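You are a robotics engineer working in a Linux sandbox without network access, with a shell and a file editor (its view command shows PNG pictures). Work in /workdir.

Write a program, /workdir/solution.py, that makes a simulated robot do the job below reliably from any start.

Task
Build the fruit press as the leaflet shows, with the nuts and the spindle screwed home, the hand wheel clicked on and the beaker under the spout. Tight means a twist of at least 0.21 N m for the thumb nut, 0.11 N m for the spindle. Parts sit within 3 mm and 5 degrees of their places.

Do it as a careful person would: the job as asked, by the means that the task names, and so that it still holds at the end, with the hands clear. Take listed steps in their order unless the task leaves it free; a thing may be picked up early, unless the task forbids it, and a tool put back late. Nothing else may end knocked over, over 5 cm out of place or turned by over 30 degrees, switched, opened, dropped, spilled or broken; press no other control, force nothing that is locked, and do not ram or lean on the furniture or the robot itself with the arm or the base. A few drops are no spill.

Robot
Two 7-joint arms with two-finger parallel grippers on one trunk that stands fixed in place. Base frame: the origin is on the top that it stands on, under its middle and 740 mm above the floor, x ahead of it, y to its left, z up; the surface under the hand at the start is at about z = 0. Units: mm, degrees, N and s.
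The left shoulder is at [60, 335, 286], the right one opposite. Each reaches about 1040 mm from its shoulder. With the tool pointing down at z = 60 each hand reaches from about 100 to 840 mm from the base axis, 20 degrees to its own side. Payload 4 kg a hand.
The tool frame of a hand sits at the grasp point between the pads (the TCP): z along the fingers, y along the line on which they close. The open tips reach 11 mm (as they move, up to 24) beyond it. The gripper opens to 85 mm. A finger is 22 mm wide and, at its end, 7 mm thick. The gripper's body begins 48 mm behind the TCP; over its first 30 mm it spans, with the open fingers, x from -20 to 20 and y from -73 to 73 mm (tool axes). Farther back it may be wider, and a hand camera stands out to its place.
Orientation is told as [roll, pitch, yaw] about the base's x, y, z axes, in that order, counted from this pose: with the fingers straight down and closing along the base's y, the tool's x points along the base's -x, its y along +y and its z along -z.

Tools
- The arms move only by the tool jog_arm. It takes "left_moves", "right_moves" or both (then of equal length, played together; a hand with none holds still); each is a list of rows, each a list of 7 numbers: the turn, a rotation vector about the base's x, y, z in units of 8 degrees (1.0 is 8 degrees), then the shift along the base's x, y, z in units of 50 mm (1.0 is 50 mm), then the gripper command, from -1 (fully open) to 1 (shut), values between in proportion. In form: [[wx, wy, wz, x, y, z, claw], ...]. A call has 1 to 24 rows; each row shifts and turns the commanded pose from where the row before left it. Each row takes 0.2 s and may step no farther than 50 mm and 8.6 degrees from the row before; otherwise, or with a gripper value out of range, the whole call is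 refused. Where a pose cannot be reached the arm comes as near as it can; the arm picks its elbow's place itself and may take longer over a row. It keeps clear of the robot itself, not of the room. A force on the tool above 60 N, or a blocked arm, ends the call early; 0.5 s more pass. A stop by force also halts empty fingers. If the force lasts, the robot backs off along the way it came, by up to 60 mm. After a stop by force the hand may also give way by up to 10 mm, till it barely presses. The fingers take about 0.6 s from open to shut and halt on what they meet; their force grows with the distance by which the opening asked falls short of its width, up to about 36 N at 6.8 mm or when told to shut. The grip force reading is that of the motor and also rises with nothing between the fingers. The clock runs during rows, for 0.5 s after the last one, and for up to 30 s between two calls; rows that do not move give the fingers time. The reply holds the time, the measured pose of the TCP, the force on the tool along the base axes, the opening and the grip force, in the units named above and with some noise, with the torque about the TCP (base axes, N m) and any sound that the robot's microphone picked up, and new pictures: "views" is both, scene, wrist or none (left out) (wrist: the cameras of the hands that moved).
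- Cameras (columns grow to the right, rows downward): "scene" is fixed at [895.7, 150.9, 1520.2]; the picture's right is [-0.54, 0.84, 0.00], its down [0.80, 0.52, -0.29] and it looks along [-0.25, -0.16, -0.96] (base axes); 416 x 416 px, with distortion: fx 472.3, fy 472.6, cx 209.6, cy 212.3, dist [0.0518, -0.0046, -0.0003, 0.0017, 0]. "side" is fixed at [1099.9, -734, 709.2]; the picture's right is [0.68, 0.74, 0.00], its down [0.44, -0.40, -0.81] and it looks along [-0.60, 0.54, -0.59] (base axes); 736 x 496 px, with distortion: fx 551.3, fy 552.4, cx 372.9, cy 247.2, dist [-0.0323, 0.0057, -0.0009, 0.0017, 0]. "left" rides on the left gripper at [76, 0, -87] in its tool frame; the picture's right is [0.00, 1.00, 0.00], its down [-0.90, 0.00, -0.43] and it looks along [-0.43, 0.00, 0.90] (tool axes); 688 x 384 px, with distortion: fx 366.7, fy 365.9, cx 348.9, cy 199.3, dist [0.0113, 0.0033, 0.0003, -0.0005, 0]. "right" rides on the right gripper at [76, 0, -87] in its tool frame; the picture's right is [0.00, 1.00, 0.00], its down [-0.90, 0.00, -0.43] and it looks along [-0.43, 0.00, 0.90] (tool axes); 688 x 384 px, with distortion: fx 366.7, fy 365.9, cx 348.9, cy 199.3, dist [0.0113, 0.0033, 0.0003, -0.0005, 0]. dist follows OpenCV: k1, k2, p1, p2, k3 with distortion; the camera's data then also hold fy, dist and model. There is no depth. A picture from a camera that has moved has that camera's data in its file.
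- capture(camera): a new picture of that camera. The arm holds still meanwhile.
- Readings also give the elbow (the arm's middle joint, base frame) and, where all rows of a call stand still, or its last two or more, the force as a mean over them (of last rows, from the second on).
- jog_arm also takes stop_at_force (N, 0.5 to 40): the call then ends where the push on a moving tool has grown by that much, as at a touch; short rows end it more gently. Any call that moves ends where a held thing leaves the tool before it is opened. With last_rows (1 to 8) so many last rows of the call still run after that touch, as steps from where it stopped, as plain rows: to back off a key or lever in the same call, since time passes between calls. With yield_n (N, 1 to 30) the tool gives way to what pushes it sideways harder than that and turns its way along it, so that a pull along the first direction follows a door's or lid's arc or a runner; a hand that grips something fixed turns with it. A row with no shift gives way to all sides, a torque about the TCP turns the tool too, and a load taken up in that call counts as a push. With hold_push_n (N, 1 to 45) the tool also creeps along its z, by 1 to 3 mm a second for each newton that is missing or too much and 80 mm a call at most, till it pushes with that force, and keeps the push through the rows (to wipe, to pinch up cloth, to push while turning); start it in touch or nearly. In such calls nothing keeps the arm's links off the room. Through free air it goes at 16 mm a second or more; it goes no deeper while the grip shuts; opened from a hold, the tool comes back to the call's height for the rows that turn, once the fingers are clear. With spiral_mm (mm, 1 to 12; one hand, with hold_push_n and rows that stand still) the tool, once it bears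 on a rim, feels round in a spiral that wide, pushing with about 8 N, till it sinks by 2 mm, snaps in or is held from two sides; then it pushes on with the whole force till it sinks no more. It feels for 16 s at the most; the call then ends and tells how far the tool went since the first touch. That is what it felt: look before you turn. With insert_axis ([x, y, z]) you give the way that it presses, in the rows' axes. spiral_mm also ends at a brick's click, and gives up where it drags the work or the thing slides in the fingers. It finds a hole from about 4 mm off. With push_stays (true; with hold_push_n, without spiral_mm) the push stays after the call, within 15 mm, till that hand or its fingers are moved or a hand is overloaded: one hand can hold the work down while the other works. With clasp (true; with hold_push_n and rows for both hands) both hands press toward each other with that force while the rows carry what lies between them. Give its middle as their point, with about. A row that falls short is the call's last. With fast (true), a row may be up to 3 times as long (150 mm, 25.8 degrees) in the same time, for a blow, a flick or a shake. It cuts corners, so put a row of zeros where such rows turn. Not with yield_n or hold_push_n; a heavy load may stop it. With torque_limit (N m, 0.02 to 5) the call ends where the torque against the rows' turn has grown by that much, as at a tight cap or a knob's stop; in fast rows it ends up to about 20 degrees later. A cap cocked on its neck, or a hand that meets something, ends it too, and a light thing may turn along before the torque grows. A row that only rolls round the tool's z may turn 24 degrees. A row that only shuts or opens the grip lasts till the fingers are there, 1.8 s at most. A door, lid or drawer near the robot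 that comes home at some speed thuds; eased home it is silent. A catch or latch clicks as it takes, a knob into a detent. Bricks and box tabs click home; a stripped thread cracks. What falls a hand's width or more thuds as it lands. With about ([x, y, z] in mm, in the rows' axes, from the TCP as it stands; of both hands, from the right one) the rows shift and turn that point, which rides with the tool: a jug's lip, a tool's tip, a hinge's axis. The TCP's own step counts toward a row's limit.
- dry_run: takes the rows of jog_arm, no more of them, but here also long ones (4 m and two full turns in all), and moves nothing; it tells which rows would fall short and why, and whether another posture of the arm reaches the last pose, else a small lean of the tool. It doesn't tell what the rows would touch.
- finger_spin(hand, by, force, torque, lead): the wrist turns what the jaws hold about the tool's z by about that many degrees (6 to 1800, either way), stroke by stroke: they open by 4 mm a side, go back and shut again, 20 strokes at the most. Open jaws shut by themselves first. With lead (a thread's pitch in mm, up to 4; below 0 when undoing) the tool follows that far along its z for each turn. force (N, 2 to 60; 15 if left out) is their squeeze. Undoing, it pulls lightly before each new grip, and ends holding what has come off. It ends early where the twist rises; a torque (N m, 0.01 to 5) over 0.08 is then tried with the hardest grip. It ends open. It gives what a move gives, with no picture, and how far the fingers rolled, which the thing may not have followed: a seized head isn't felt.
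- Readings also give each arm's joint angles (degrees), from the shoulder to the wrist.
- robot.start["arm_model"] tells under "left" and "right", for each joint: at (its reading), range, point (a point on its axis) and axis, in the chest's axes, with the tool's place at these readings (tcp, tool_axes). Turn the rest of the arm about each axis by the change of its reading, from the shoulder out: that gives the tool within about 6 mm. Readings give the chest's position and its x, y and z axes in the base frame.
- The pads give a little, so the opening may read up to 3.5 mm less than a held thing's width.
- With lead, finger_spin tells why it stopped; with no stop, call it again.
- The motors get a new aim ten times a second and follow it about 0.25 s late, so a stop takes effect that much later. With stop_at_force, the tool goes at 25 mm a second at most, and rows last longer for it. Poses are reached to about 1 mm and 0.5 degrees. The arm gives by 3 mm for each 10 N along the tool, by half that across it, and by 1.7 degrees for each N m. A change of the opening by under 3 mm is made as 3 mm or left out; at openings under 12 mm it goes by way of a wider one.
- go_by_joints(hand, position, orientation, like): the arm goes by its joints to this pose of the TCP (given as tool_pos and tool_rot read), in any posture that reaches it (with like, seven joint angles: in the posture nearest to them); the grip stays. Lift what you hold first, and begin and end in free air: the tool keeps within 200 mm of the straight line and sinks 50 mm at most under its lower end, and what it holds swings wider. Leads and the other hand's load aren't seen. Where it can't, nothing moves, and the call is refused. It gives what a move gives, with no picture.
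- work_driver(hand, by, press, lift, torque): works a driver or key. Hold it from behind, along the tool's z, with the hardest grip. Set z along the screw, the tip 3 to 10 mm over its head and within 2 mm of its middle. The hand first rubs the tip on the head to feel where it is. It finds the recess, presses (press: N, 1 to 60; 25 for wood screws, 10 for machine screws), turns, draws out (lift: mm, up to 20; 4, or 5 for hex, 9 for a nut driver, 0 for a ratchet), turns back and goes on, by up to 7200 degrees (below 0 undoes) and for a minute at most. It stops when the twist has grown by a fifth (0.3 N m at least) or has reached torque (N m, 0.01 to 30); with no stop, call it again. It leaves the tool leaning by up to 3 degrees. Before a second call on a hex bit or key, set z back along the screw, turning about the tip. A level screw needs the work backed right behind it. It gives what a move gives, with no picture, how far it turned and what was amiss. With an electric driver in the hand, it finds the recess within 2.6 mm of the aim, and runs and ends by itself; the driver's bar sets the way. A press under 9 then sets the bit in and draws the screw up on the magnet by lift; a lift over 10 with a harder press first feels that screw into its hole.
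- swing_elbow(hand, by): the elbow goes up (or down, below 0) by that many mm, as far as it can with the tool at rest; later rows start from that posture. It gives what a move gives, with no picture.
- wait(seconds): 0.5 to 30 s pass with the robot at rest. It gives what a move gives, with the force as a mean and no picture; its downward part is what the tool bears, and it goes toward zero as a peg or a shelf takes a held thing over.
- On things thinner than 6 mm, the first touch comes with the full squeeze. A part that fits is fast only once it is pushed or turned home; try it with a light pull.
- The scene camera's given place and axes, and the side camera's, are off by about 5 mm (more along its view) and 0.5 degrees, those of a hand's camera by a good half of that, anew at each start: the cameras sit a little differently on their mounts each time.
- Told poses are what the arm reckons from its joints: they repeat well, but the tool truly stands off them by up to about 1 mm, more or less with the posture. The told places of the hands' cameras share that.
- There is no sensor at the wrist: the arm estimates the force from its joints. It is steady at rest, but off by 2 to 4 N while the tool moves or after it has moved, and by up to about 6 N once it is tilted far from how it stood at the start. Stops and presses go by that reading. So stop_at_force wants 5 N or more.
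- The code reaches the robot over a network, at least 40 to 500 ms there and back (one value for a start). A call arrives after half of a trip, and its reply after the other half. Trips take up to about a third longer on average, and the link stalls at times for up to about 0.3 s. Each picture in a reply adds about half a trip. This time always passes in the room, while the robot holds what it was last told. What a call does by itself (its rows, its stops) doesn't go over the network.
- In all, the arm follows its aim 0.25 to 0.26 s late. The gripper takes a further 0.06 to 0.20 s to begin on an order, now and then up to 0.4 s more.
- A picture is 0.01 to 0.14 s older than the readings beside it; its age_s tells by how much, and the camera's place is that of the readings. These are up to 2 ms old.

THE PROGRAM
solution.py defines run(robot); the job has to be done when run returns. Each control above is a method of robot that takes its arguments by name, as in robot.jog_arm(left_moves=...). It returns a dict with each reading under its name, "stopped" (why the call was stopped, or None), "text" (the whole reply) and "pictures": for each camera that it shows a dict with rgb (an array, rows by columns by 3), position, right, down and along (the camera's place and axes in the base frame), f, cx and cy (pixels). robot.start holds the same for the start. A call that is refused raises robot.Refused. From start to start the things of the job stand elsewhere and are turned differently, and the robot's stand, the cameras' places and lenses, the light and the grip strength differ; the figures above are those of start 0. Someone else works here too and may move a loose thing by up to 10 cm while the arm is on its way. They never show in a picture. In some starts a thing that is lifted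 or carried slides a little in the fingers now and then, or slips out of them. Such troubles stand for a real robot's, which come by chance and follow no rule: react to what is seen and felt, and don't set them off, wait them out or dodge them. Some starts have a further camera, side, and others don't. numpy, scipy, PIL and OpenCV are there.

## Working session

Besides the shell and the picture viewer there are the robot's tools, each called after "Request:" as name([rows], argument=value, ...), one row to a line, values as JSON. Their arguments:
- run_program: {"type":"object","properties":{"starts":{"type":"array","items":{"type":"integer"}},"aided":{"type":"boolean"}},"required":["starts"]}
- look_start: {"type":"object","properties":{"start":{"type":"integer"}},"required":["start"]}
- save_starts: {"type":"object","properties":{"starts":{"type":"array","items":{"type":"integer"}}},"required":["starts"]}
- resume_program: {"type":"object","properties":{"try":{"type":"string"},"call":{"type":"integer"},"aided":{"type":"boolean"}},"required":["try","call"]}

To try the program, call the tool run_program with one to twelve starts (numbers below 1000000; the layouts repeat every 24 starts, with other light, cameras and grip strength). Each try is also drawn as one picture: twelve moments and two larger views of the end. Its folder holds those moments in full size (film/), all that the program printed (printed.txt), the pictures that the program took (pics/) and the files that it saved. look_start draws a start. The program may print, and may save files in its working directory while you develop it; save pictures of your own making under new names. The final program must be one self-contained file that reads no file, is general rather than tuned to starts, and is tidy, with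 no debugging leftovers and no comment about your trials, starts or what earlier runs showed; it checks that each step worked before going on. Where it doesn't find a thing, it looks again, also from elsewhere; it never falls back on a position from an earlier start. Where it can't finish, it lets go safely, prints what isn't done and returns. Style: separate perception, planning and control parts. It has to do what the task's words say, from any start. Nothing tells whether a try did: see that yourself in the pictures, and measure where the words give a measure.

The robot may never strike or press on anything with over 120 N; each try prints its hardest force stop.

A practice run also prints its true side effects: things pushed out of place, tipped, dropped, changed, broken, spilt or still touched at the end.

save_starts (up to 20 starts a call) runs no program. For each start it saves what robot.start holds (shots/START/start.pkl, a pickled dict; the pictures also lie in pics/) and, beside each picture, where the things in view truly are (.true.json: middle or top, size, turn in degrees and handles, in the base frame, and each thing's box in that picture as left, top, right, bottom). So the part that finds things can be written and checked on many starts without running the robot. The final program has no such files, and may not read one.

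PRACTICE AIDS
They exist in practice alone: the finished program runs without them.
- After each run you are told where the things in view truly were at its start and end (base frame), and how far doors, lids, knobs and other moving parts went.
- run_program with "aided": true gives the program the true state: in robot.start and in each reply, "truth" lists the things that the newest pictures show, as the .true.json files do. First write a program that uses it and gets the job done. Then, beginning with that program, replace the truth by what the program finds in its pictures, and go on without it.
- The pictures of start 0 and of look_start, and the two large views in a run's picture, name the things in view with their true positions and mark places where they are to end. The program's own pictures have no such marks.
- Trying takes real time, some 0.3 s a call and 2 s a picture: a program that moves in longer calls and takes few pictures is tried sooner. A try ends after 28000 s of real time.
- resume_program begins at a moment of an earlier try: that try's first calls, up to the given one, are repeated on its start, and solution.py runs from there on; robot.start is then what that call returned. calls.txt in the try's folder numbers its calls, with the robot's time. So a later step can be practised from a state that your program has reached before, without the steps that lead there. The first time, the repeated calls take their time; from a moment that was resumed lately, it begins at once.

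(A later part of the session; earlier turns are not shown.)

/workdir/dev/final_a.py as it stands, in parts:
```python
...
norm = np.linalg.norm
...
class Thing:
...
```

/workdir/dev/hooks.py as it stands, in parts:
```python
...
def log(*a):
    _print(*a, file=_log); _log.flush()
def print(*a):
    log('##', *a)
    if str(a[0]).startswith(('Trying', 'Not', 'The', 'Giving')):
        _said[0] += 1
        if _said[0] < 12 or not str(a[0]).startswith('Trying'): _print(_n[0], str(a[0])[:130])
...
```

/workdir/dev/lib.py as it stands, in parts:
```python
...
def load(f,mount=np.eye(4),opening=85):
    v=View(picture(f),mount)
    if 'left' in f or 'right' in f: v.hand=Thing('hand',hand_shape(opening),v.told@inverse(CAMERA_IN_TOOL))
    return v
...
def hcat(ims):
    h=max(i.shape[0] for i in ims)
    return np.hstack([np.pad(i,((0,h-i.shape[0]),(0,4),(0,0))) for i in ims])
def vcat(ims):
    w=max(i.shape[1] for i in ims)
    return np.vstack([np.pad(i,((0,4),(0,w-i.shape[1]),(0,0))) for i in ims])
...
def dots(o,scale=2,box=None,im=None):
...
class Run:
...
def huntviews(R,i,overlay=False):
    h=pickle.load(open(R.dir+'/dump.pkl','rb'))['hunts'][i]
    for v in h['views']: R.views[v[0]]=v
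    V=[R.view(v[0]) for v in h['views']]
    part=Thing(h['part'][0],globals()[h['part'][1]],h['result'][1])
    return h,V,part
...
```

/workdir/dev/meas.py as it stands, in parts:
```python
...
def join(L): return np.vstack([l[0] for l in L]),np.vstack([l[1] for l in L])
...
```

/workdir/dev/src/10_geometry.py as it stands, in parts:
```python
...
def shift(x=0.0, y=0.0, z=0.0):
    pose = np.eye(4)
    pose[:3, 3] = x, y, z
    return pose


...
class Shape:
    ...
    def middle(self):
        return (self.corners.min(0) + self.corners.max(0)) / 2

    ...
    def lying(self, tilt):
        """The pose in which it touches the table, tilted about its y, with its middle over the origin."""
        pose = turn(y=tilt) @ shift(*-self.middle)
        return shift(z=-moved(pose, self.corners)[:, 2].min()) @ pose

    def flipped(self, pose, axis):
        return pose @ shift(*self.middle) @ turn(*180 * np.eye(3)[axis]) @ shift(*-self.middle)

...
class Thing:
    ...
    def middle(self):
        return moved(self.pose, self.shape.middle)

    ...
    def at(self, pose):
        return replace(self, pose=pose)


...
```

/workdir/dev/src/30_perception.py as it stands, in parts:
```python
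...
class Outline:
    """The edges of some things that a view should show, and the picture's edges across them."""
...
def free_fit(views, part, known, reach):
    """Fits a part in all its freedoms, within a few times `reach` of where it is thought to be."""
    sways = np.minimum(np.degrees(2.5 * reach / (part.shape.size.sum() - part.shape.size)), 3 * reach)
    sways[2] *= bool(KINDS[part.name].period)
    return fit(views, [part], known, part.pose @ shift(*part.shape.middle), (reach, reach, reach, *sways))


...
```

```bash
cd /workdir/dev; awk '/step 16 beaker/{on=1} on{print}' /workdir/runs/023_start135*/log.txt | grep -v " jog" | cut -c1-150 | head -90; cat hooks.py
```

```text
==== step 16 beaker TRANSFER at call 479 cpu 311
## PLAN beaker left 2.37 45 1.13 base
   fit#229 v482 beakerx1 sup 0.68 ext 105 d[-1. -0.  0.] [0. 0. 0.] -> [737.2 352.7   0. ] 90.0 mid[737.2 352.7  23.6]
   fit#230 v484 beakerx1 sup 0.68 ext 114 d[0.2 0.  0. ] [0. 0. 0.] -> [737.2 352.9   0. ] 90.0 mid[737.2 352.9  23.6]
## grip beaker 46.5
DROP beaker [737.4 352.7  46.8]
## Trying again, as the left arm was stopped: a drop was injected.
==== step 16 beaker EMPTY at call 489 cpu 320
   LOSE beaker [737.4 352.7  70.4]
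==== step 16 beaker SEARCH beaker False at call 492 cpu 320
   fit#231 v495 leafletx1 sup 0.00 ext 0 d[0. 0. 0.] [0. 0. 0.] -> [332.7 -42.4   0. ] -15.0 mid[239.5 -17.4 131.5]
   hunt#7
## hunt beaker 35 [738. 355.  26.] 174
==== step 16 beaker TRANSFER at call 502 cpu 338
## PLAN beaker left 14.51 44 1.07 None
   fit#232 v504 beakerx1 sup 0.38 ext 98 d[-2.3  1.3  0.1] [ -1.8   0.2 -18.8] -> [734.5 351.1  49.3] 88.0 mid[737.3 352.7  25.9]
   LOSE beaker [737.9 355.3  25.7]
## Trying again, as the beaker is not where it should be.
==== step 16 beaker SEARCH beaker False at call 504 cpu 363
   fit#233 v507 leafletx1 sup 0.00 ext 0 d[0. 0. 0.] [0. 0. 0.] -> [332.7 -42.4   0. ] -15.0 mid[239.5 -17.4 131.5]
   hunt#8
## hunt beaker 33 [738. 355.  25.] 174
   fit#234 v514 rackx1 sup 0.49 ext 95 d[0.8 0.3 0. ] [0.  0.  0.1] -> [701.7  -3.9   0. ] 5.3 mid[701.7  -3.9   9.5]
==== step 16 beaker TRANSFER at call 514 cpu 382
## PLAN beaker left 14.62 44 1.06 None
   fit#235 v516 beakerx1 sup 0.40 ext 98 d[1.6 2.8 0.2] [  0.1   1.8 -19. ] -> [734.5 350.7  49.1] 176.9 mid[737.1 352.4  25.7]
   LOSE beaker [737.9 355.5  25.4]
## Trying again, as the beaker is not where it should be.
==== step 16 beaker SEARCH beaker False at call 516 cpu 406
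   fit#236 v519 leafletx1 sup 0.00 ext 0 d[0. 0. 0.] [0. 0. 0.] -> [332.7 -42.4   0. ] -15.0 mid[239.5 -17.4 131.5]
   hunt#9
## hunt beaker 32 [738. 353.  25.] 175
   fit#237 v526 rackx1 sup 0.46 ext 90 d[ 1.8 -2.4  0. ] [0.  0.  1.2] -> [703.8  -6.1   0. ] 6.5 mid[703.8  -6.1   9.5]
==== step 16 beaker TRANSFER at call 526 cpu 426
## PLAN beaker left 12.39 44 1.45 None
   fit#238 v529 beakerx1 sup 0.26 ext 70 d[-1.9 -2.1 -0.1] [-0.1 -0.1 -6.4] -> [734.2 355.9  48.9] -84.8 mid[735.7 354.5  25.3]
   LOSE beaker [738.1 353.   25.4]
## Trying again, as the beaker is not where it should be.
==== step 16 beaker SEARCH beaker False at call 529 cpu 454
   fit#239 v531 leafletx1 sup 0.00 ext 0 d[0. 0. 0.] [0. 0. 0.] -> [332.7 -42.4   0. ] -15.0 mid[239.5 -17.4 131.5]
   hunt#10
## hunt beaker 34 [738. 355.  26.] 174
==== step 16 beaker TRANSFER at call 538 cpu 471
## PLAN beaker left 14.61 44 1.06 None
   fit#240 v540 beakerx1 sup 0.39 ext 96 d[-0.7  3.6 -0.3] [ -1.3   1.5 -16.4] -> [734.5 349.9  48.7] 141.3 mid[737.1 351.8  25.3]
## Trying again, as the beaker has been moved.
==== step 16 beaker TRANSFER at call 540 cpu 496
## PLAN beaker left 12.43 44 1.6 None
   fit#241 v542 beakerx1 sup 0.51 ext 89 d[ 0.5 -1.  -0.1] [ 0.   0.6 -5.4] -> [734.4 351.4  48.6] 135.9 mid[737.4 352.9  25.2]
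   fit#242 v544 beakerx1 sup 0.41 ext 97 d[ 0.1 -0.2 -0.1] [ 0.1 -0.1 -4.4] -> [734.5 351.9  48.5] 131.6 mid[737.5 353.2  25. ]
## grip beaker 45.3
## Trying again, as the left arm was stopped: stopped in row 10 (left hand): the held thing left the tool; the commanded pose is now the measured one.
==== step 16 beaker EMPTY at call 549 cpu 515
   LOSE beaker [719.7 384.3  98.4]
==== step 16 beaker SEARCH beaker False at call 552 cpu 516
   fit#243 v555 leafletx1 sup 0.00 ext 0 d[0. 0. 0.] [0. 0. 0.] -> [332.7 -42.4   0. ] -15.0 mid[239.5 -17.4 131.5]
   hunt#11
## hunt beaker 28 [767. 298.  24.] 176
   LOSE beaker [766.6 297.6  24. ]
   fit#244 v564 leafletx1 sup 0.00 ext 0 d[0. 0. 0.] [0. 0. 0.] -> [332.7 -42.4   0. ] -15.0 mid[239.5 -17.4 131.5]
   hunt#12
## hunt beaker 46 [765. 298.  24.] 0
   fit#245 v571 rackx1 sup 0.63 ext 136 d[-1.9  0.3  0. ] [ 0.   0.  -1.2] -> [701.8  -6.    0. ] 5.3 mid[701.8  -6.    9.5]
==== step 16 beaker TRANSFER at call 571 cpu 547
## PLAN beaker left 2.52 45 1.13 base
   fit#246 v573 beakerx1 sup 0.77 ext 105 d[-0.5 -0.6  0. ] [0. 0. 0.] -> [765.6 297.2   0. ] 103.9 mid[765.6 297.2  23.6]
   fit#247 v575 beakerx1 sup 0.74 ext 111 d[-0.   0.2  0. ] [0. 0. 0.] -> [765.4 297.1   0. ] 103.9 mid[765.4 297.1  23.6]
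## grip beaker 46.0
## Trying again, as the left arm was stopped: stopped in row 17 (left hand): the held thing left the tool; the commanded pose is now the measured one.
==== step 16 beaker EMPTY at call 579 cpu 554
   LOSE beaker [700.1 268.5  70.5]
==== step 16 beaker SEARCH beaker False at call 582 cpu 555
   fit#248 v585 leafletx1 sup 0.58 ext 31 d[-0.5 -0.9  0. ] [ 0.   0.  -0.1] -> [331.9 -43.4   0. ] -15.2 mid[238.7 -18.2 131.5]
   hunt#13
## hunt beaker 34 [713. 271.  25.] 176
   fit#249 v591 rackx1 sup 0.66 ext 128 d[-0.6  0.6  0. ] [ 0.  0. -0.] -> [701.2  -5.4   0. ] 5.3 mid[701.2  -5.4   9.5]
## Giving up on a step: the beaker could not be put in its place
594 t2446 l go_0 {'position': [389.9, 585.0, 380.0], 'orientation': [0.0, 0.0, 180.0], 'like': [0, 15, 0, 90, 0, 75, 0]} p[390.0, 585.4, 380.2] r[0.2,
## The press is built.
wall 22:15:44
# ---- development hooks
import pickle, base64, traceback, time as _time
np.set_printoptions(suppress=True, precision=1, linewidth=200)
RESUME = None
STOP_AFTER = 99
_log = open('log.txt', 'w'); _n = [0]; _records = []; _print = print; _truth = {}; _last = {}; _hunts = []; _said = [0]
def log(*a):
    _print(*a, file=_log); _log.flush()
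def print(*a):
    log('##', *a)
    if str(a[0]).startswith(('Trying', 'Not', 'The', 'Giving')):
        _said[0] += 1
        if _said[0] < 12 or not str(a[0]).startswith('Trying'): _print(_n[0], str(a[0])[:130])
debug = print
def _note_truth(r):
    T = r.get('truth') or []
    _truth[_n[0]] = T
    for t in T:
        key = (t['name'], tuple(t['centre']), t.get('yaw'), t.get('tilt'))
        if not any(k[0] == key[0] and np.abs(np.subtract(k[1], key[1])).max() <= 1 and abs((k[3] or 0) - (key[3] or 0)) <= 1 and abs(k[2] - key[2]) <= 2 for k in _last):
            if _n[0]: log('   TRUE', t['name'], t['centre'], 'yaw', t.get('yaw'), 'tilt', t.get('tilt'))
            _last[key] = 1
_call = Link.call
def _hook_call(self, control, **kw):
    r = _call(self, control, **kw); _n[0] += 1
    side = kw.get('hand') or ('left' if 'left_moves' in kw else 'right' if 'right_moves' in kw else None)
    opt = {k: v for k, v in kw.items() if not k.endswith('moves') and k != 'hand'}
    if side:
        rows = kw.get(side + '_moves', [])
        extra = [l for l in r['text'].splitlines() if not l.startswith(('left_', 'right_', 'time_s', 'chest', 'truth', 'stopped')) and 'joints allow' not in l]
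        stop = (r['stopped'] or '').split(';')[0].replace('the force on the tool changed by as much as was asked', 'force').replace('stopped in row ', 'STOP').replace(f' ({side} hand)', '')
        log(f"{_n[0]} t{r['time_s']:.0f} {side[0]} {control[:3]}{len(rows)} {opt or ''} p{r[side+'_tool_pos']} r{r[side+'_tool_rot']} F{r[side+'_contact_force']} w{r[side+'_grip_width']}", stop, ' | '.join(extra)[:300], 'J', *np.round(r[side+'_joint angles']).astype(int))
    else: log(_n[0], control, opt)
    if r.get('pictures'): _note_truth(r)
    return r
Link.call = _hook_call
_vinit = View.__init__
def _hook_view(self, picture, *a, **k):
    _vinit(self, picture, *a, **k); self.number = _n[0]
View.__init__ = _hook_view
_names = {id(v): k for k, v in list(globals().items()) if isinstance(v, Shape)}
def _pack(t): return (t.name, _names.get(id(t.shape)), t.pose.copy())
def _packv(views): return [(v.number, v.told, v.pose, None if v.hand is None else (v.hand.pose, 2 * v.hand.shape.solids[-3].rings[0, 0, 1])) for v in views]
_fit = fit; _quiet = [0]
def fit(views, things, others, frame, spread, *a, **k):
    r = _fit(views, things, others, frame, spread, *a, **k)
    if _quiet[0]: return r
    d = inverse(frame) @ r.motion @ frame
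    rv = Rotation.from_matrix(d[:3, :3]).as_rotvec(degrees=True)
    P = r.motion @ things[0].pose
    log(f"   fit#{len(_records)} v{views[0].number} {things[0].name}x{len(things)} sup {r.support:.2f} ext {r.extent:.0f} d{d[:3,3]} {rv} -> {P[:3,3]} {heading(P):.1f} mid{moved(P, things[0].shape.middle)}")
    _records.append(dict(views=_packv(views), things=[_pack(t) for t in things], others=[_pack(t) for t in others], frame=frame, spread=spread, motion=r.motion.copy(), support=r.support))
    return r
_hunt = hunt
def hunt(views, part, colours, known, place, guesses):
    _quiet[0] = 1; r = _hunt(views, part, colours, known, place, guesses); _quiet[0] = 0
    _hunts.append(dict(views=_packv(views), part=_pack(part), colours=colours.astype(np.float16), known=[_pack(t) for t in known], place=np.array(place), guesses=guesses, result=r))
    log(f'   hunt#{len(_hunts) - 1}'); return r
_cal = calibrate
def calibrate(*a):
    r = _cal(*a)
    if r: log('   MOUNT', np.round(r[0][:3, 3], 2).tolist(), np.round(Rotation.from_matrix(r[0][:3, :3]).as_rotvec(degrees=True), 2).tolist(), np.round(r[1][:2, 3], 2).tolist())
    return r
_lose = Scene.lose
def _hook_lose(self, t): log('   LOSE', t.name, t.middle); _lose(self, t)
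Scene.lose = _hook_lose
def _state(job):
    S = job.scene; T = S.things; ix = {t: i for i, t in enumerate(T)}; h = job.handling if job.busy else None; A = job.lookout.arms
    return dict(things=[(t.name, t.pose.copy(), ix.get(t.host), t.lift, t.lost, t.sought, t.built and STEPS.index(t.built)) for t in T],
                fixtures=[t.pose for t in S.fixtures], ground=np.array(S.ground, np.float16),
                colours={k: [c[::max(1, len(c) // 150)].astype(np.uint8) for c in v] for k, v in S.colours.items()},
                active=A.index(job.lookout.active) if job.lookout.active else None,
                arms=[(a.camera.mount, a.asked, a.yaw, a.aim.copy(), None if a.load is None else a.load.pose.copy(), list(a.limb.shunned)) for a in A],
                handling=h and (A.index(h.arm), ix[h.part], dict(vars(h.grasp)), ix.get(h.plan.host), dict(vars(h.seat)), h.plan.pick, h.placed))
def _restore(job, s):
    S = job.scene; T = S.things; A = job.lookout.arms
    for t, (n, p, h, l, lost, sought, b) in zip(T, s['things']):
        t.pose, t.host, t.lift, t.lost, t.sought, t.built = p, None if h is None else T[h], l, lost, sought, None if b is None else STEPS[b]
    S.fixtures = [Thing('leaflet', LEAFLET, p) for p in s['fixtures']]; S.ground = list(s['ground'].astype(float))
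    S.colours.update({k: [c.astype(np.float32) for c in v] for k, v in s['colours'].items()})
    job.lookout.active = None if s['active'] is None else A[s['active']]
    if s['handling']:
        a, p, g, h, seat, pick, placed = s['handling']
        job.handling = Handling(A[a], S, Transfer(0, A[a].limb, T[p], Grasp(**g), None if h is None else T[h], Seat(**seat), pick))
        job.handling.under_way, job.handling.placed = True, placed
    for a, (m, k, y, aim, load, sh) in zip(A, s['arms']):
        a.camera.mount, a.asked, a.yaw, a.aim, a.limb.shunned = m, k, y, aim, sh
        if load is not None: a.load = job.handling.part.at(load)
_states = {}; _job = []
def _save(): pickle.dump(dict(records=_records, states=_states, truth=_truth, hunts=_hunts), open('dump.pkl', 'wb'))
_advance = Job.advance
def _hook_advance(self):
    _states.setdefault(_n[0], _state(self)); _save()
    done = len(STEPS) - len(self.scene.open_steps()); m = self.scene.missing()
    log(f'==== step {done} {self.scene.open_steps()[0].name}', 'EMPTY' if self.busy else f'SEARCH {m.name} {m.sought}' if m else 'TRANSFER', f'at call {_n[0]} cpu {_time.process_time():.0f}')
    if done >= STOP_AFTER: raise SystemExit
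    return _advance(self)
Job.advance = _hook_advance
def run(robot):
    job = Job(robot); t = _time.time(); _note_truth(robot.start); _job.append(job)
    log('wall', _time.strftime('%H:%M:%S'), 'cameras', list(robot.start.get('pictures', {})))
    if RESUME:
        _n[0] = RESUME[0]; _restore(job, pickle.loads(base64.b64decode(RESUME[1]))); Lookout.begin = lambda self: None
    try: job.run()
    except SystemExit: pass
    except Exception: log(traceback.format_exc()); _print(traceback.format_exc()[-400:])
    _print('built', len(STEPS) - len(job.scene.open_steps()), 'calls', _n[0], 'real', round(_time.time() - t), 'cpu', round(_time.process_time()))
    log('wall', _time.strftime('%H:%M:%S'))
    _states.setdefault(_n[0], _state(job)); _save()
```

```bash
cd /workdir/dev; grep -n "MOUNT\|basex" /workdir/runs/023_start141*/log.txt | cut -c1-170 | head -30; cat > t82.py <<'E'
from lib import *
R=Run('023_start141'); h,V,part=huntviews(R,1); K=[Thing(n,globals()[sh],p) for n,sh,p in h['known']]
p0=Thing(h['part'][0],globals()[h['part'][1]],h['part'][2])
base=[k for k in K if k.name=='base'][0]
ims=[dots(Outline(v,[base,p0]+[k for k in K if k.name=='stave'],K,4),2,'auto') for v in V]
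cv2.imwrite('/workdir/tmp/a.png',vcat([hcat(ims[:2]),hcat(ims[2:])]))
E
OMP_NUM_THREADS=1 python3 t82.py
```

```text
9:   fit#0 v7 basex1 sup 0.73 ext 275 d[ 0.1 -0.7  1.4] [0.  0.  0.8] -> [500.7 244.2   1.4] 9.7 mid[530.2 249.3 124.9]
10:   fit#1 v7 basex1 sup 0.70 ext 272 d[-1.3  0.9  1.4] [0.  0.  0.8] -> [501.  244.2   1.4] -170.5 mid[471.5 239.3 124.9]
11:   fit#2 v7 basex1 sup 0.56 ext 270 d[-1.1  1.8  1.1] [0.  0.  0.1] -> [501.2 244.2   1.1] 100.0 mid[496.  273.6 124.6]
13:   fit#3 v7 basex1 sup 0.73 ext 275 d[-0.   0.   1.4] [0. 0. 0.] -> [500.7 244.2   1.4] 9.8 mid[530.2 249.3 124.9]
14:   fit#4 v7 basex1 sup 0.70 ext 272 d[-0.2 -0.   1.5] [ 0.   0.  -0.1] -> [501.  244.2   1.5] -170.4 mid[471.5 239.2 125. ]
95:   fit#56 v14 basex1 sup 0.67 ext 608 d[ 3.5  7.1 -0.2] [0.  0.  0.5] -> [502.9 251.6  -0.2] 10.2 mid[532.5 256.9 123.3]
96:   fit#57 v16 basex1 sup 0.66 ext 884 d[ 2.2  5.6 -2.4] [0.1 0.3 0.3] -> [501.3 249.9  -2.3] 10.1 mid[531.4 255.1 121.1]
97:   fit#58 v18 basex1 sup 0.68 ext 766 d[ 4.8  4.2 -1. ] [-0.  -0.   0.3] -> [504.9 248.9  -1. ] 10.0 mid[534.3 254.2 122.5]
98:   fit#59 v21 basex1 sup 0.70 ext 812 d[ 7.   6.9 -1.6] [ 0.1 -0.1  0.4] -> [506.6 252.3  -1.7] 10.1 mid[535.9 257.3 121.9]
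99:   fit#60 v23 basex1 sup 0.68 ext 824 d[ 4.   8.7 -1.9] [ 0.4 -0.1  0.4] -> [503.3 254.1  -1.9] 10.1 mid[532.7 258.5 121.6]
100:   fit#61 v14 basex1 sup 0.67 ext 607 d[ 0.4 -0.2  1.2] [-0.   0.   0.1] -> [504.6 250.7   1.2] 10.2 mid[534.1 256.1 124.7]
101:   fit#62 v16 basex1 sup 0.66 ext 868 d[-0.2 -0.2 -0.8] [ 0.   0.3 -0. ] -> [503.5 250.8  -0.7] 10.0 mid[533.5 256.  122.7]
102:   fit#63 v18 basex1 sup 0.68 ext 766 d[-0.2  0.1  0.5] [-0.  -0.  -0.1] -> [504.  251.1   0.5] 10.0 mid[533.4 256.2 124. ]
103:   fit#64 v21 basex1 sup 0.70 ext 796 d[ 0.1  0.2 -0. ] [ 0.1 -0.1  0. ] -> [504.5 251.4  -0.1] 10.1 mid[533.8 256.4 123.5]
104:   fit#65 v23 basex1 sup 0.68 ext 824 d[-0.   0.2 -0.4] [ 0.3 -0.1  0. ] -> [504.2 251.9  -0.4] 10.1 mid[533.6 256.4 123.1]
105:   MOUNT [0.27, -1.06, -2.38] [0.05, 0.03, 0.07] [504.23, 250.99]
124:   fit#71 v33 basex1 sup 0.67 ext 344 d[-0.7  0.2  0. ] [ 0.   0.  -0.1] -> [503.5 251.1   0. ] 10.0 mid[533.  256.3 123.5]
153:   fit#78 v50 basex2 sup 0.73 ext 533 d[0.8 0.2 0. ] [ 0.   0.  -0.1] -> [504.3 251.5   0. ] 9.9 mid[533.8 256.6 123.5]
182:   fit#85 v67 basex3 sup 0.67 ext 558 d[-0.2 -0.8  0. ] [0. 0. 0.] -> [504.3 250.7  -0. ] 9.9 mid[533.7 255.8 123.5]
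212:   fit#92 v85 basex4 sup 0.59 ext 624 d[-0.5  1.6 -0. ] [0.  0.  0.1] -> [503.5 252.1  -0. ] 10.0 mid[532.9 257.3 123.5]
223:   fit#94 v92 basex4 sup 0.54 ext 451 d[0.  0.4 0. ] [0.  0.  0.1] -> [503.4 252.4  -0. ] 10.1 mid[532.9 257.7 123.5]
252:   fit#101 v109 basex5 sup 0.63 ext 801 d[ 0.9 -1.5  0. ] [ 0.   0.  -0.1] -> [504.5 251.2  -0. ] 10.0 mid[534.  256.3 123.5]
280:   fit#108 v125 basex6 sup 0.60 ext 854 d[-1.   0.1 -0. ] [0.  0.  0.2] -> [503.6 250.9  -0. ] 10.2 mid[533.  256.2 123.5]
309:   fit#115 v142 basex7 sup 0.62 ext 909 d[ 0.3  0.4 -0. ] [ 0.   0.  -0.1] -> [503.8 251.5  -0. ] 10.0 mid[533.2 256.7 123.5]
337:   fit#122 v158 basex8 sup 0.53 ext 977 d[ 0.1 -0.2  0. ] [0. 0. 0.] -> [504.  251.2  -0. ] 10.1 mid[533.4 256.5 123.5]
409:   fit#142 v188 basex8 sup 0.49 ext 821 d[ 1.1 -0.6  0. ] [0.  0.  0.1] -> [505.2 250.8   0. ] 10.1 mid[534.6 256.1 123.5]
454:   fit#172 v200 basex8 sup 0.49 ext 817 d[0.1 0.  0. ] [ 0.  0. -0.] -> [505.2 250.8  -0. ] 10.1 mid[534.7 256.1 123.5]
688:   MOUNT [-1.87, 2.64, -3.42] [-0.1, 0.03, 0.01] [504.38, 26.07]
789:   fit#338 v334 basex8 sup 0.51 ext 783 d[-0.1 -0.1  0. ] [0.  0.  0.1] -> [505.2 250.6  -0. ] 10.2 mid[534.6 255.9 123.5]
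836:   fit#368 v348 basex8 sup 0.50 ext 792 d[0.2 0.3 0. ] [ 0.  0. -0.] -> [505.3 251.   -0. ] 10.2 mid[534.7 256.3 123.5]
```

View /workdir/tmp/a.png

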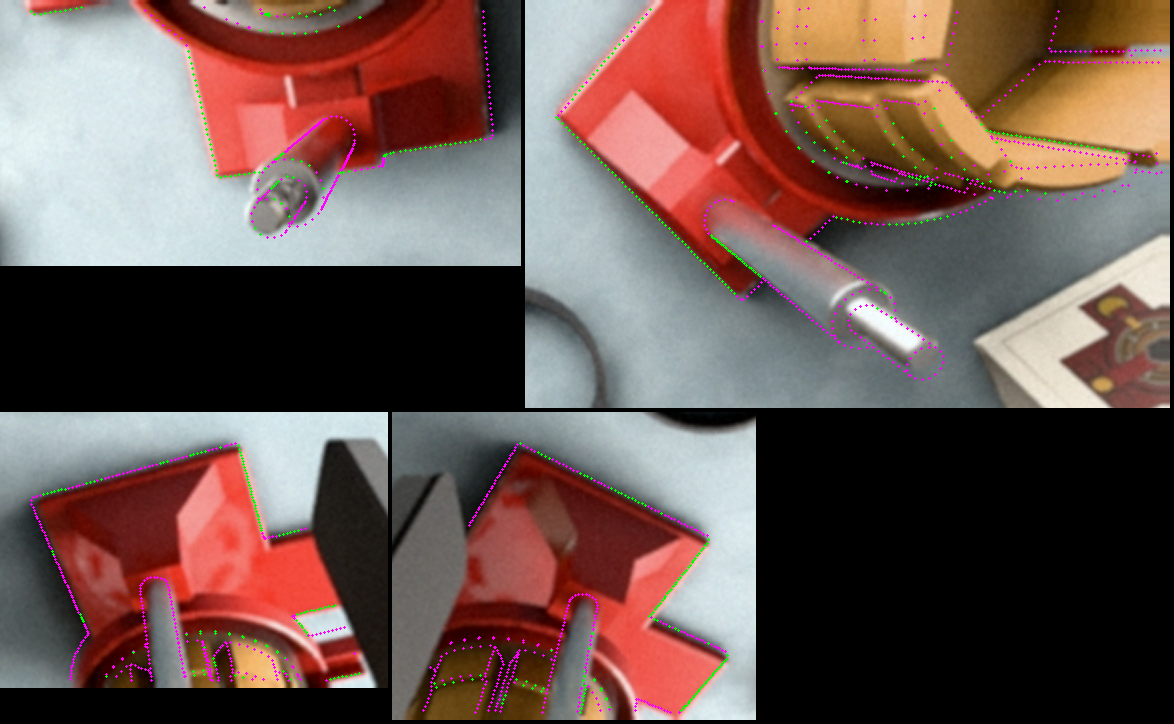

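```bash
cd /workdir/dev; cat > t83.py <<'E'
from lib import *
for d in sorted(glob.glob('/workdir/runs/0*')):
    if not os.path.exists(d+'/dump.pkl') or not os.path.exists(d+'/log.txt'): continue
    try: D=pickle.load(open(d+'/dump.pkl','rb'))
    except Exception: continue
    L=open(d+'/log.txt').read().split('\n')
    rec=D['records']; cur=None; out={}
    for n,l in enumerate(L):
        m=re.match(r'\s+fit#(\d+) v(\d+) stavex1 sup (\S+) ext (\d+)',l)
        if m:
            r=rec[int(m[1])]
            if len(r['views'])>1 and r['spread'][0]==1:
                lost='LOSE stave' in L[n+1]
                base=[o for o in r['others'] if o[0]=='base'][0][2]
                out.setdefault(m[2],[]).append(f"{m[3]}/{m[4]}{'*' if lost else ''}")
                cam=np.array([v[2][:3,3] for v in r['views']]).mean(0)
                out[m[2]+'d']=round(norm(cam[:2]-base[:2,3]))
    for k in [k for k in out if not k.endswith('d')][:5]: print(os.path.basename(d),k,out[k+'d'],' '.join(out[k]))
E
OMP_NUM_THREADS=1 timeout 550 python3 t83.py
```

```text
015_start48 89 217 0.82/38 0.79/253 0.77/250 0.81/276 0.70/69 0.00/0 0.82/236
015_start48 189 213 0.72/135 0.80/67 0.67/180 0.64/335 0.78/136 0.62/258 0.76/102
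015_start48 270 214 0.78/122 0.75/89 0.69/86 0.67/301 0.78/67 0.76/186 0.53/182
015_start49 214 166 0.00/0 0.91/14 0.63/130 0.85/121 0.69/23 0.64/283 0.77/42
015_start49 230 164 0.00/0 0.00/1 0.64/135 0.86/91 0.72/24 0.63/285 0.79/50
015_start49 246 164 0.00/0 0.91/15 0.70/109 0.83/120 0.69/25 0.62/286 0.77/47
015_start49 269 72 0.73/199 0.72/129 0.29/35 0.62/166 0.50/66 0.97/28 0.66/213
015_start49 280 72 0.69/201 0.74/122 0.43/37 0.60/170 0.58/66 0.99/26 0.65/215
015_start50 72 41 0.74/135 0.71/174 0.69/181 0.70/190 0.78/249 0.83/247 0.68/187
015_start50 95 141 0.00/0 0.00/0 0.00/0 0.90/72 0.79/227 0.76/229 0.88/63
015_start50 363 200 0.00/0 0.00/0 0.62/15 0.54/51 0.00/0 0.00/0 0.87/300
015_start51 40 248 0.83/255 0.74/270 0.73/281 0.79/247 0.77/260 0.74/270 0.77/253
015_start51 103 35 0.87/148 0.85/167 0.81/248 0.78/275 0.79/261 0.83/166 0.74/287
015_start51 199 243 0.00/0 0.00/0 0.00/0 0.72/65 0.74/92 0.00/0 0.74/212
015_start52 58 253 0.72/259 0.66/260 0.71/260 0.72/294 0.00/0 0.74/239 0.76/270
015_start52 274 218 0.76/7 0.00/0 0.74/268 0.53/53 0.00/0 0.00/0 0.56/52
015_start53 49 121 0.72/247 0.42/235* 0.82/237 0.82/256 0.82/230 0.83/233 0.83/221
015_start53 77 201 0.75/246 0.80/251 0.82/259 0.76/23 0.86/267 0.80/170
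015_start53 128 191 0.86/205 0.85/255 0.85/256 0.73/45 0.97/32 0.00/0
015_start53 221 355 0.87/3 0.00/0 0.00/0 0.96/11 0.24/3 0.00/0
015_start53 243 367 0.93/3 0.00/0 0.00/0 0.00/0 0.00/0 0.00/0
015_start54 58 56 0.78/65 0.70/115 0.79/128 0.82/138 0.71/231 0.82/139 0.77/163
015_start54 82 125 0.00/0 0.00/0 0.00/0 0.83/16 0.78/202 0.00/0 0.86/76
015_start54 184 40 0.73/240 0.73/246 0.84/129 0.72/274 0.67/277
015_start55 144 216 0.00/0 0.84/231 0.86/224 0.00/0 0.00/0 0.00/0 0.86/228
015_start55 314 57 0.85/195 0.12/221* 0.78/178 0.79/186 0.80/219 0.81/202 0.75/121 0.87/186
015_start55 375 224 0.00/0 0.00/0 0.83/286 0.00/0 0.00/0 0.00/0 0.22/189*
015_start56 47 252 0.86/261 0.82/231 0.83/246 0.84/264 0.83/228 0.84/234 0.86/248
015_start56 85 122 0.79/248 0.80/235 0.84/264 0.80/325 0.82/231 0.83/271
015_start56 235 133 0.78/202 0.73/225 0.73/210 0.80/217 0.74/243 0.81/258
015_start56 510 230 0.19/159* 0.00/0 0.82/6 0.00/0 0.00/0 0.75/212 0.81/132
015_start56 528 295 0.00/1 0.27/11 0.78/19 0.76/118 0.22/9 0.71/104
015_start57 43 53 0.79/173 0.75/168 0.74/159 0.80/195 0.66/155 0.63/153 0.75/161
015_start57 109 167 0.74/45 0.72/128 0.73/215 0.78/227 0.79/236 0.84/102 0.61/83
015_start57 193 167 0.66/45 0.65/31 0.76/89 0.63/178 0.72/223 0.57/48 0.64/305
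015_start57 209 167 0.67/44 0.63/31 0.67/100 0.72/157 0.70/225 0.56/48 0.61/305
015_start57 261 150 0.56/69 0.00/0 0.43/144 0.00/0 0.57/135 0.00/0 0.20/4
015_start65 90 102 0.78/240 0.85/236 0.84/203 0.84/216 0.87/182 0.82/219 0.87/202
015_start65 233 139 0.76/204 0.79/222 0.82/155 0.79/247 0.77/182 0.78/143 0.79/242
015_start65 242 139 0.75/206 0.82/204 0.83/161 0.78/244 0.77/180 0.78/143 0.80/226
015_start65 251 140 0.78/217 0.82/210 0.82/157 0.79/247 0.76/182 0.78/137 0.81/227
015_start65 260 139 0.76/213 0.81/206 0.82/158 0.79/225 0.78/179 0.78/137 0.80/226
015_start66 53 198 0.78/239 0.70/259 0.70/262 0.77/261 0.75/12 0.76/274 0.76/276
015_start66 190 54 0.72/231 0.74/200 0.67/229 0.62/184 0.66/240 0.68/232 0.74/208
015_start66 214 142 0.87/67 0.67/261 0.74/229 0.72/107 0.73/199 0.56/183 0.70/278
020_start100 78 6 0.82/100 0.84/121 0.84/139 0.80/303 0.78/303 0.80/148 0.83/184
020_start98 200 235 0.78/54 0.72/32 0.59/226 0.00/0 0.00/0 0.65/151 0.87/46 0.73/67
021_start112 186 252 0.60/28 0.65/81 0.00/0 0.74/92 0.00/0 0.63/208 0.75/6 0.00/0
021_start115 189 232 0.68/75 0.64/162 0.54/214 0.58/63 0.00/0 0.60/213 0.53/120 0.85/28
023_start135 174 255 0.00/1 0.72/61 0.63/118 0.43/29 0.00/0 0.65/211 0.56/50 0.00/0
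023_start139 216 233 0.68/69 0.68/159 0.00/0 0.53/203 0.00/0 0.59/223 0.57/106 0.47/71
023_start140 180 231 0.00/0 0.00/0 0.63/184 0.70/56 0.00/0 0.64/232 0.84/89 0.60/83
023_start141 177 252 0.57/5 0.35/89* 0.54/112 0.50/26 0.00/0 0.53/171 0.64/55 0.00/0
023_start141 186 45 0.52/265 0.55/223 0.53/197 0.55/206 0.53/226 0.58/203 0.54/231
023_start141 198 44 0.50/266 0.52/224 0.54/196 0.54/211 0.51/238 0.59/206 0.54/232
023_start141 207 263 0.61/204 0.53/312 0.45/188 0.70/163 0.50/198 0.52/317 0.72/150
023_start141 216 174 0.55/168 0.71/154 0.47/264 0.44/172 0.74/79 0.57/211 0.41/180*
023_start144 133 81 0.62/277 0.70/154 0.73/218 0.65/246 0.71/237 0.75/224 0.72/203
```

```bash
cd /workdir/dev; cat > t84.py <<'E'
from lib import *
R=Run('023_start135')
for i in (7,9,11,12,13):
    h,V,part=huntviews(R,i); K=[Thing(n,globals()[sh],p) for n,sh,p in h['known']]
    s=part.shape; out=[]
    for P in (part.pose, s.flipped(part.pose,0), shift(*part.middle[:2]), shift(*part.middle[:2])@s.lying(180)):
        for reach in (2,):
            f=free_fit(V,part.at(P),K,reach); q=part.at(f.motion@P)
            out.append('%.2f/%d m%.0f t%.0f z%.1f'%(f.support,f.extent,(f.support-.36)*f.extent,q.tilt,q.middle[2]))
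    print(i,out)
    if i==7:
        up=part.at(shift(*part.middle[:2])); up.pose=free_fit(V,up,K,2).motion@up.pose
        cv2.imwrite('/workdir/tmp/a.png',vcat([hcat([dots(Outline(v,[t],K,4),5,'auto') for v in V]) for t in (part,up)]))
E
OMP_NUM_THREADS=1 python3 t84.py; sed -n 95,293p src/10_geometry.py
```

```text
7 ['0.62/207 m53 t173 z25.8', '0.53/259 m43 t4 z21.0', '0.50/249 m34 t2 z21.0', '0.61/215 m54 t174 z25.6']
9 ['0.61/199 m49 t175 z25.1', '0.52/251 m40 t4 z21.1', '0.52/261 m41 t3 z20.7', '0.60/193 m47 t175 z25.0']
11 ['0.63/174 m48 t177 z24.3', '0.55/241 m46 t1 z20.6', '0.60/301 m74 t0 z24.2', '0.58/192 m43 t176 z24.4']
12 ['0.57/321 m67 t0 z23.9', '0.60/200 m48 t175 z25.0', '0.56/294 m60 t1 z23.2', '0.63/194 m52 t175 z25.0']
13 ['0.59/191 m44 t175 z25.0', '0.49/252 m34 t3 z21.5', '0.50/256 m36 t2 z21.1', '0.61/192 m47 t175 z25.1']
    return np.array([[x0, y0], [x1, y0], [x1, y1], [x0, y1]], float)


def spun(outline, angle):
    return outline @ turn(z=angle)[:2, :2].T


def along_lines(starts, ends, step, short=0.0):
    """Evenly spaced points on straight lines, with the direction and the length each stands for.

    A short line is taken for a piece of an arc and gets its middle only.
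    """
    lengths = norm(ends - starts, axis=1)
    counts = np.where(lengths > max(short, step), np.round(lengths / step), 1).astype(int)
    line = np.repeat(np.arange(len(starts)), counts)
    share = np.concatenate([(np.arange(n) + 0.5) / n for n in counts])
    spans = (ends - starts)[line]
    return starts[line] + spans * share[:, None], unit(spans), (lengths / counts)[line]


class Solid:
    """A convex body lofted through (outline, height) levels, less the holes cut into it."""

    def __init__(self, material, *levels, holes=()):
        self.material = material
        self.holes = holes
        self.rings = np.array([np.c_[outline, np.full(len(outline), z)] for outline, z in levels])
        corners = self.rings.reshape(-1, 3)
        planes = np.unique(ConvexHull(corners).equations.round(5), axis=0)
        self.normals, self.offsets = planes[:, :3], planes[:, 3]
        self.middle = (corners.min(0) + corners.max(0)) / 2
        self.radius = norm(corners - self.middle, axis=1).max()

    def distance(self, points):
        """About how far points lie outside the body; negative inside."""
        distance = (points @ self.normals.T + self.offsets).max(1)
        for hole in self.holes:
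            sides = np.abs(hole.normals[:, 2]) < 0.99
            heights = hole.rings[:, 0, 2]
            within = (points[:, 2] > heights.min() - 1e-3) & (points[:, 2] < heights.max() + 1e-3)
            room = -(points @ hole.normals[sides].T + hole.offsets[sides]).max(1)
            distance = np.where(within, np.maximum(distance, room), distance)
        return distance

    def _span(self, origin, directions):
        rates = directions @ self.normals.T
        rates[np.abs(rates) < 1e-9] = 1e-9
        depths = -(self.normals @ origin + self.offsets) / rates
        entries, exits = np.where(rates < 0, depths, -np.inf), np.where(rates > 0, depths, np.inf)
        return (entries.max(1), exits.min(1),
                self.normals[entries.argmax(1)], self.normals[exits.argmin(1)])

    def cast(self, origin, directions):
        """How far along each ray the body begins (infinite for a miss), and its normal there."""
        depth, end, normal, _ = self._span(origin, directions)
        for hole in self.holes:
            enter, leave, _, wall = hole._span(origin, directions)
            through = (enter < depth + 1e-2) & (leave > depth)
            depth = np.where(through, leave, depth)
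            normal = np.where(through[:, None], -wall, normal)
        return np.where((depth < end - 1e-2) & (depth > 0), depth, np.inf), normal

    def lines(self):
        """Starts and ends of the edges of the body and of its holes."""
        starts = [self.rings.reshape(-1, 3), self.rings[:-1].reshape(-1, 3)]
        ends = [np.roll(self.rings, -1, axis=1).reshape(-1, 3), self.rings[1:].reshape(-1, 3)]
        for hole in self.holes:
            first, last = hole.lines()
            starts.append(first)
            ends.append(last)
        return np.vstack(starts), np.vstack(ends)

    def skin(self, step):
        """Points all over the surface."""
        rings = [along_lines(ring, np.roll(ring, -1, axis=0), step)[0] for ring in self.rings]
        for lower, upper in zip(self.rings, self.rings[1:]):
            count = int(np.ceil((upper[0, 2] - lower[0, 2]) / step))
            for share in np.arange(1, count) / count:
                ring = lower + (upper - lower) * share
                rings.append(along_lines(ring, np.roll(ring, -1, axis=0), step)[0])
        for ring in self.rings[[0, -1]]:
            xs, ys = (np.arange(low + step / 2, high, step)
                      for low, high in zip(ring.min(0)[:2], ring.max(0)[:2]))
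            rings.append(np.array([[x, y, ring[0, 2]] for x in xs for y in ys]).reshape(-1, 3))
        points = np.vstack(rings + [hole.skin(step) for hole in self.holes])
        return points[np.abs(self.distance(points)) < 0.01]


def prism(material, outline, bottom, top, holes=()):
    return Solid(material, (outline, bottom), (outline, top), holes=holes)


def bore(outline, bottom, top):
    return prism(None, outline, bottom, top)


class Shape:
    """The solids that make up one rigid thing."""

    def __init__(self, *solids):
        self.solids = solids
        self.material = solids[0].material

    def distance(self, points):
        return np.min([solid.distance(points) for solid in self.solids], axis=0)

    @cached_property
    def edges(self):
        starts, ends = (np.vstack(part) for part in zip(*(s.lines() for s in self.solids)))
        return along_lines(starts, ends, 2.5, 8.6)

    @cached_property
    def skin(self):
        points = np.vstack([solid.skin(4.0) for solid in self.solids])
        return points[self.distance(points) > -0.01]

    @cached_property
    def corners(self):
        points = np.vstack([solid.rings.reshape(-1, 3) for solid in self.solids])
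        return points[ConvexHull(points).vertices]

    @cached_property
    def middle(self):
        return (self.corners.min(0) + self.corners.max(0)) / 2

    @cached_property
    def size(self):
        return np.ptp(self.corners, axis=0)

    @cached_property
    def radius(self):
        return norm(self.corners - self.middle, axis=1).max()

    @property
    def slender(self):
        """Whether it is long and thin along its y."""
        return self.size[1] > 5 * self.size[0]

    def normals(self, points):
        slopes = [self.distance(points + step) - self.distance(points - step) for step in np.eye(3) / 2]
        return unit(np.transpose(slopes))

    def lying(self, tilt):
        """The pose in which it touches the table, tilted about its y, with its middle over the origin."""
        pose = turn(y=tilt) @ shift(*-self.middle)
        return shift(z=-moved(pose, self.corners)[:, 2].min()) @ pose

    def flipped(self, pose, axis):
        return pose @ shift(*self.middle) @ turn(*180 * np.eye(3)[axis]) @ shift(*-self.middle)

    def unlike(self, pose, other):
        """How far its surface at one pose stands out of its body at another."""
        return self.distance(moved(inverse(other) @ pose, self.skin[::5])).max()


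@dataclass(eq=False)
class Thing:
    name: str
    shape: Shape
    pose: np.ndarray
    host: "Thing" = None    # what it stands in, if it is not on the table
    lift: float = 30.0      # how far it has to go straight up to be free
    built: "Seat" = None    # the leaflet's place for it, once it sits there
    lost: bool = False
    sought: bool = False    # since it was lost

    @property
    def tilt(self):
        return angle_between(self.pose[:3, 2], UP)

    @property
    def fallen(self):
        return self.tilt > 6

    @property
    def middle(self):
        return moved(self.pose, self.shape.middle)

    @property
    def skin(self):
        return moved(self.pose, self.shape.skin)

    @property
    def corners(self):
        return moved(self.pose, self.shape.corners)

    def distance(self, points):
        return self.shape.distance(moved(inverse(self.pose), points))

    def at(self, pose):
        return replace(self, pose=pose)


def frame_of(host):
    return host.pose if host else np.eye(4)


def carried(motion, things):
    return [thing.at(motion @ thing.pose) for thing in things]
```

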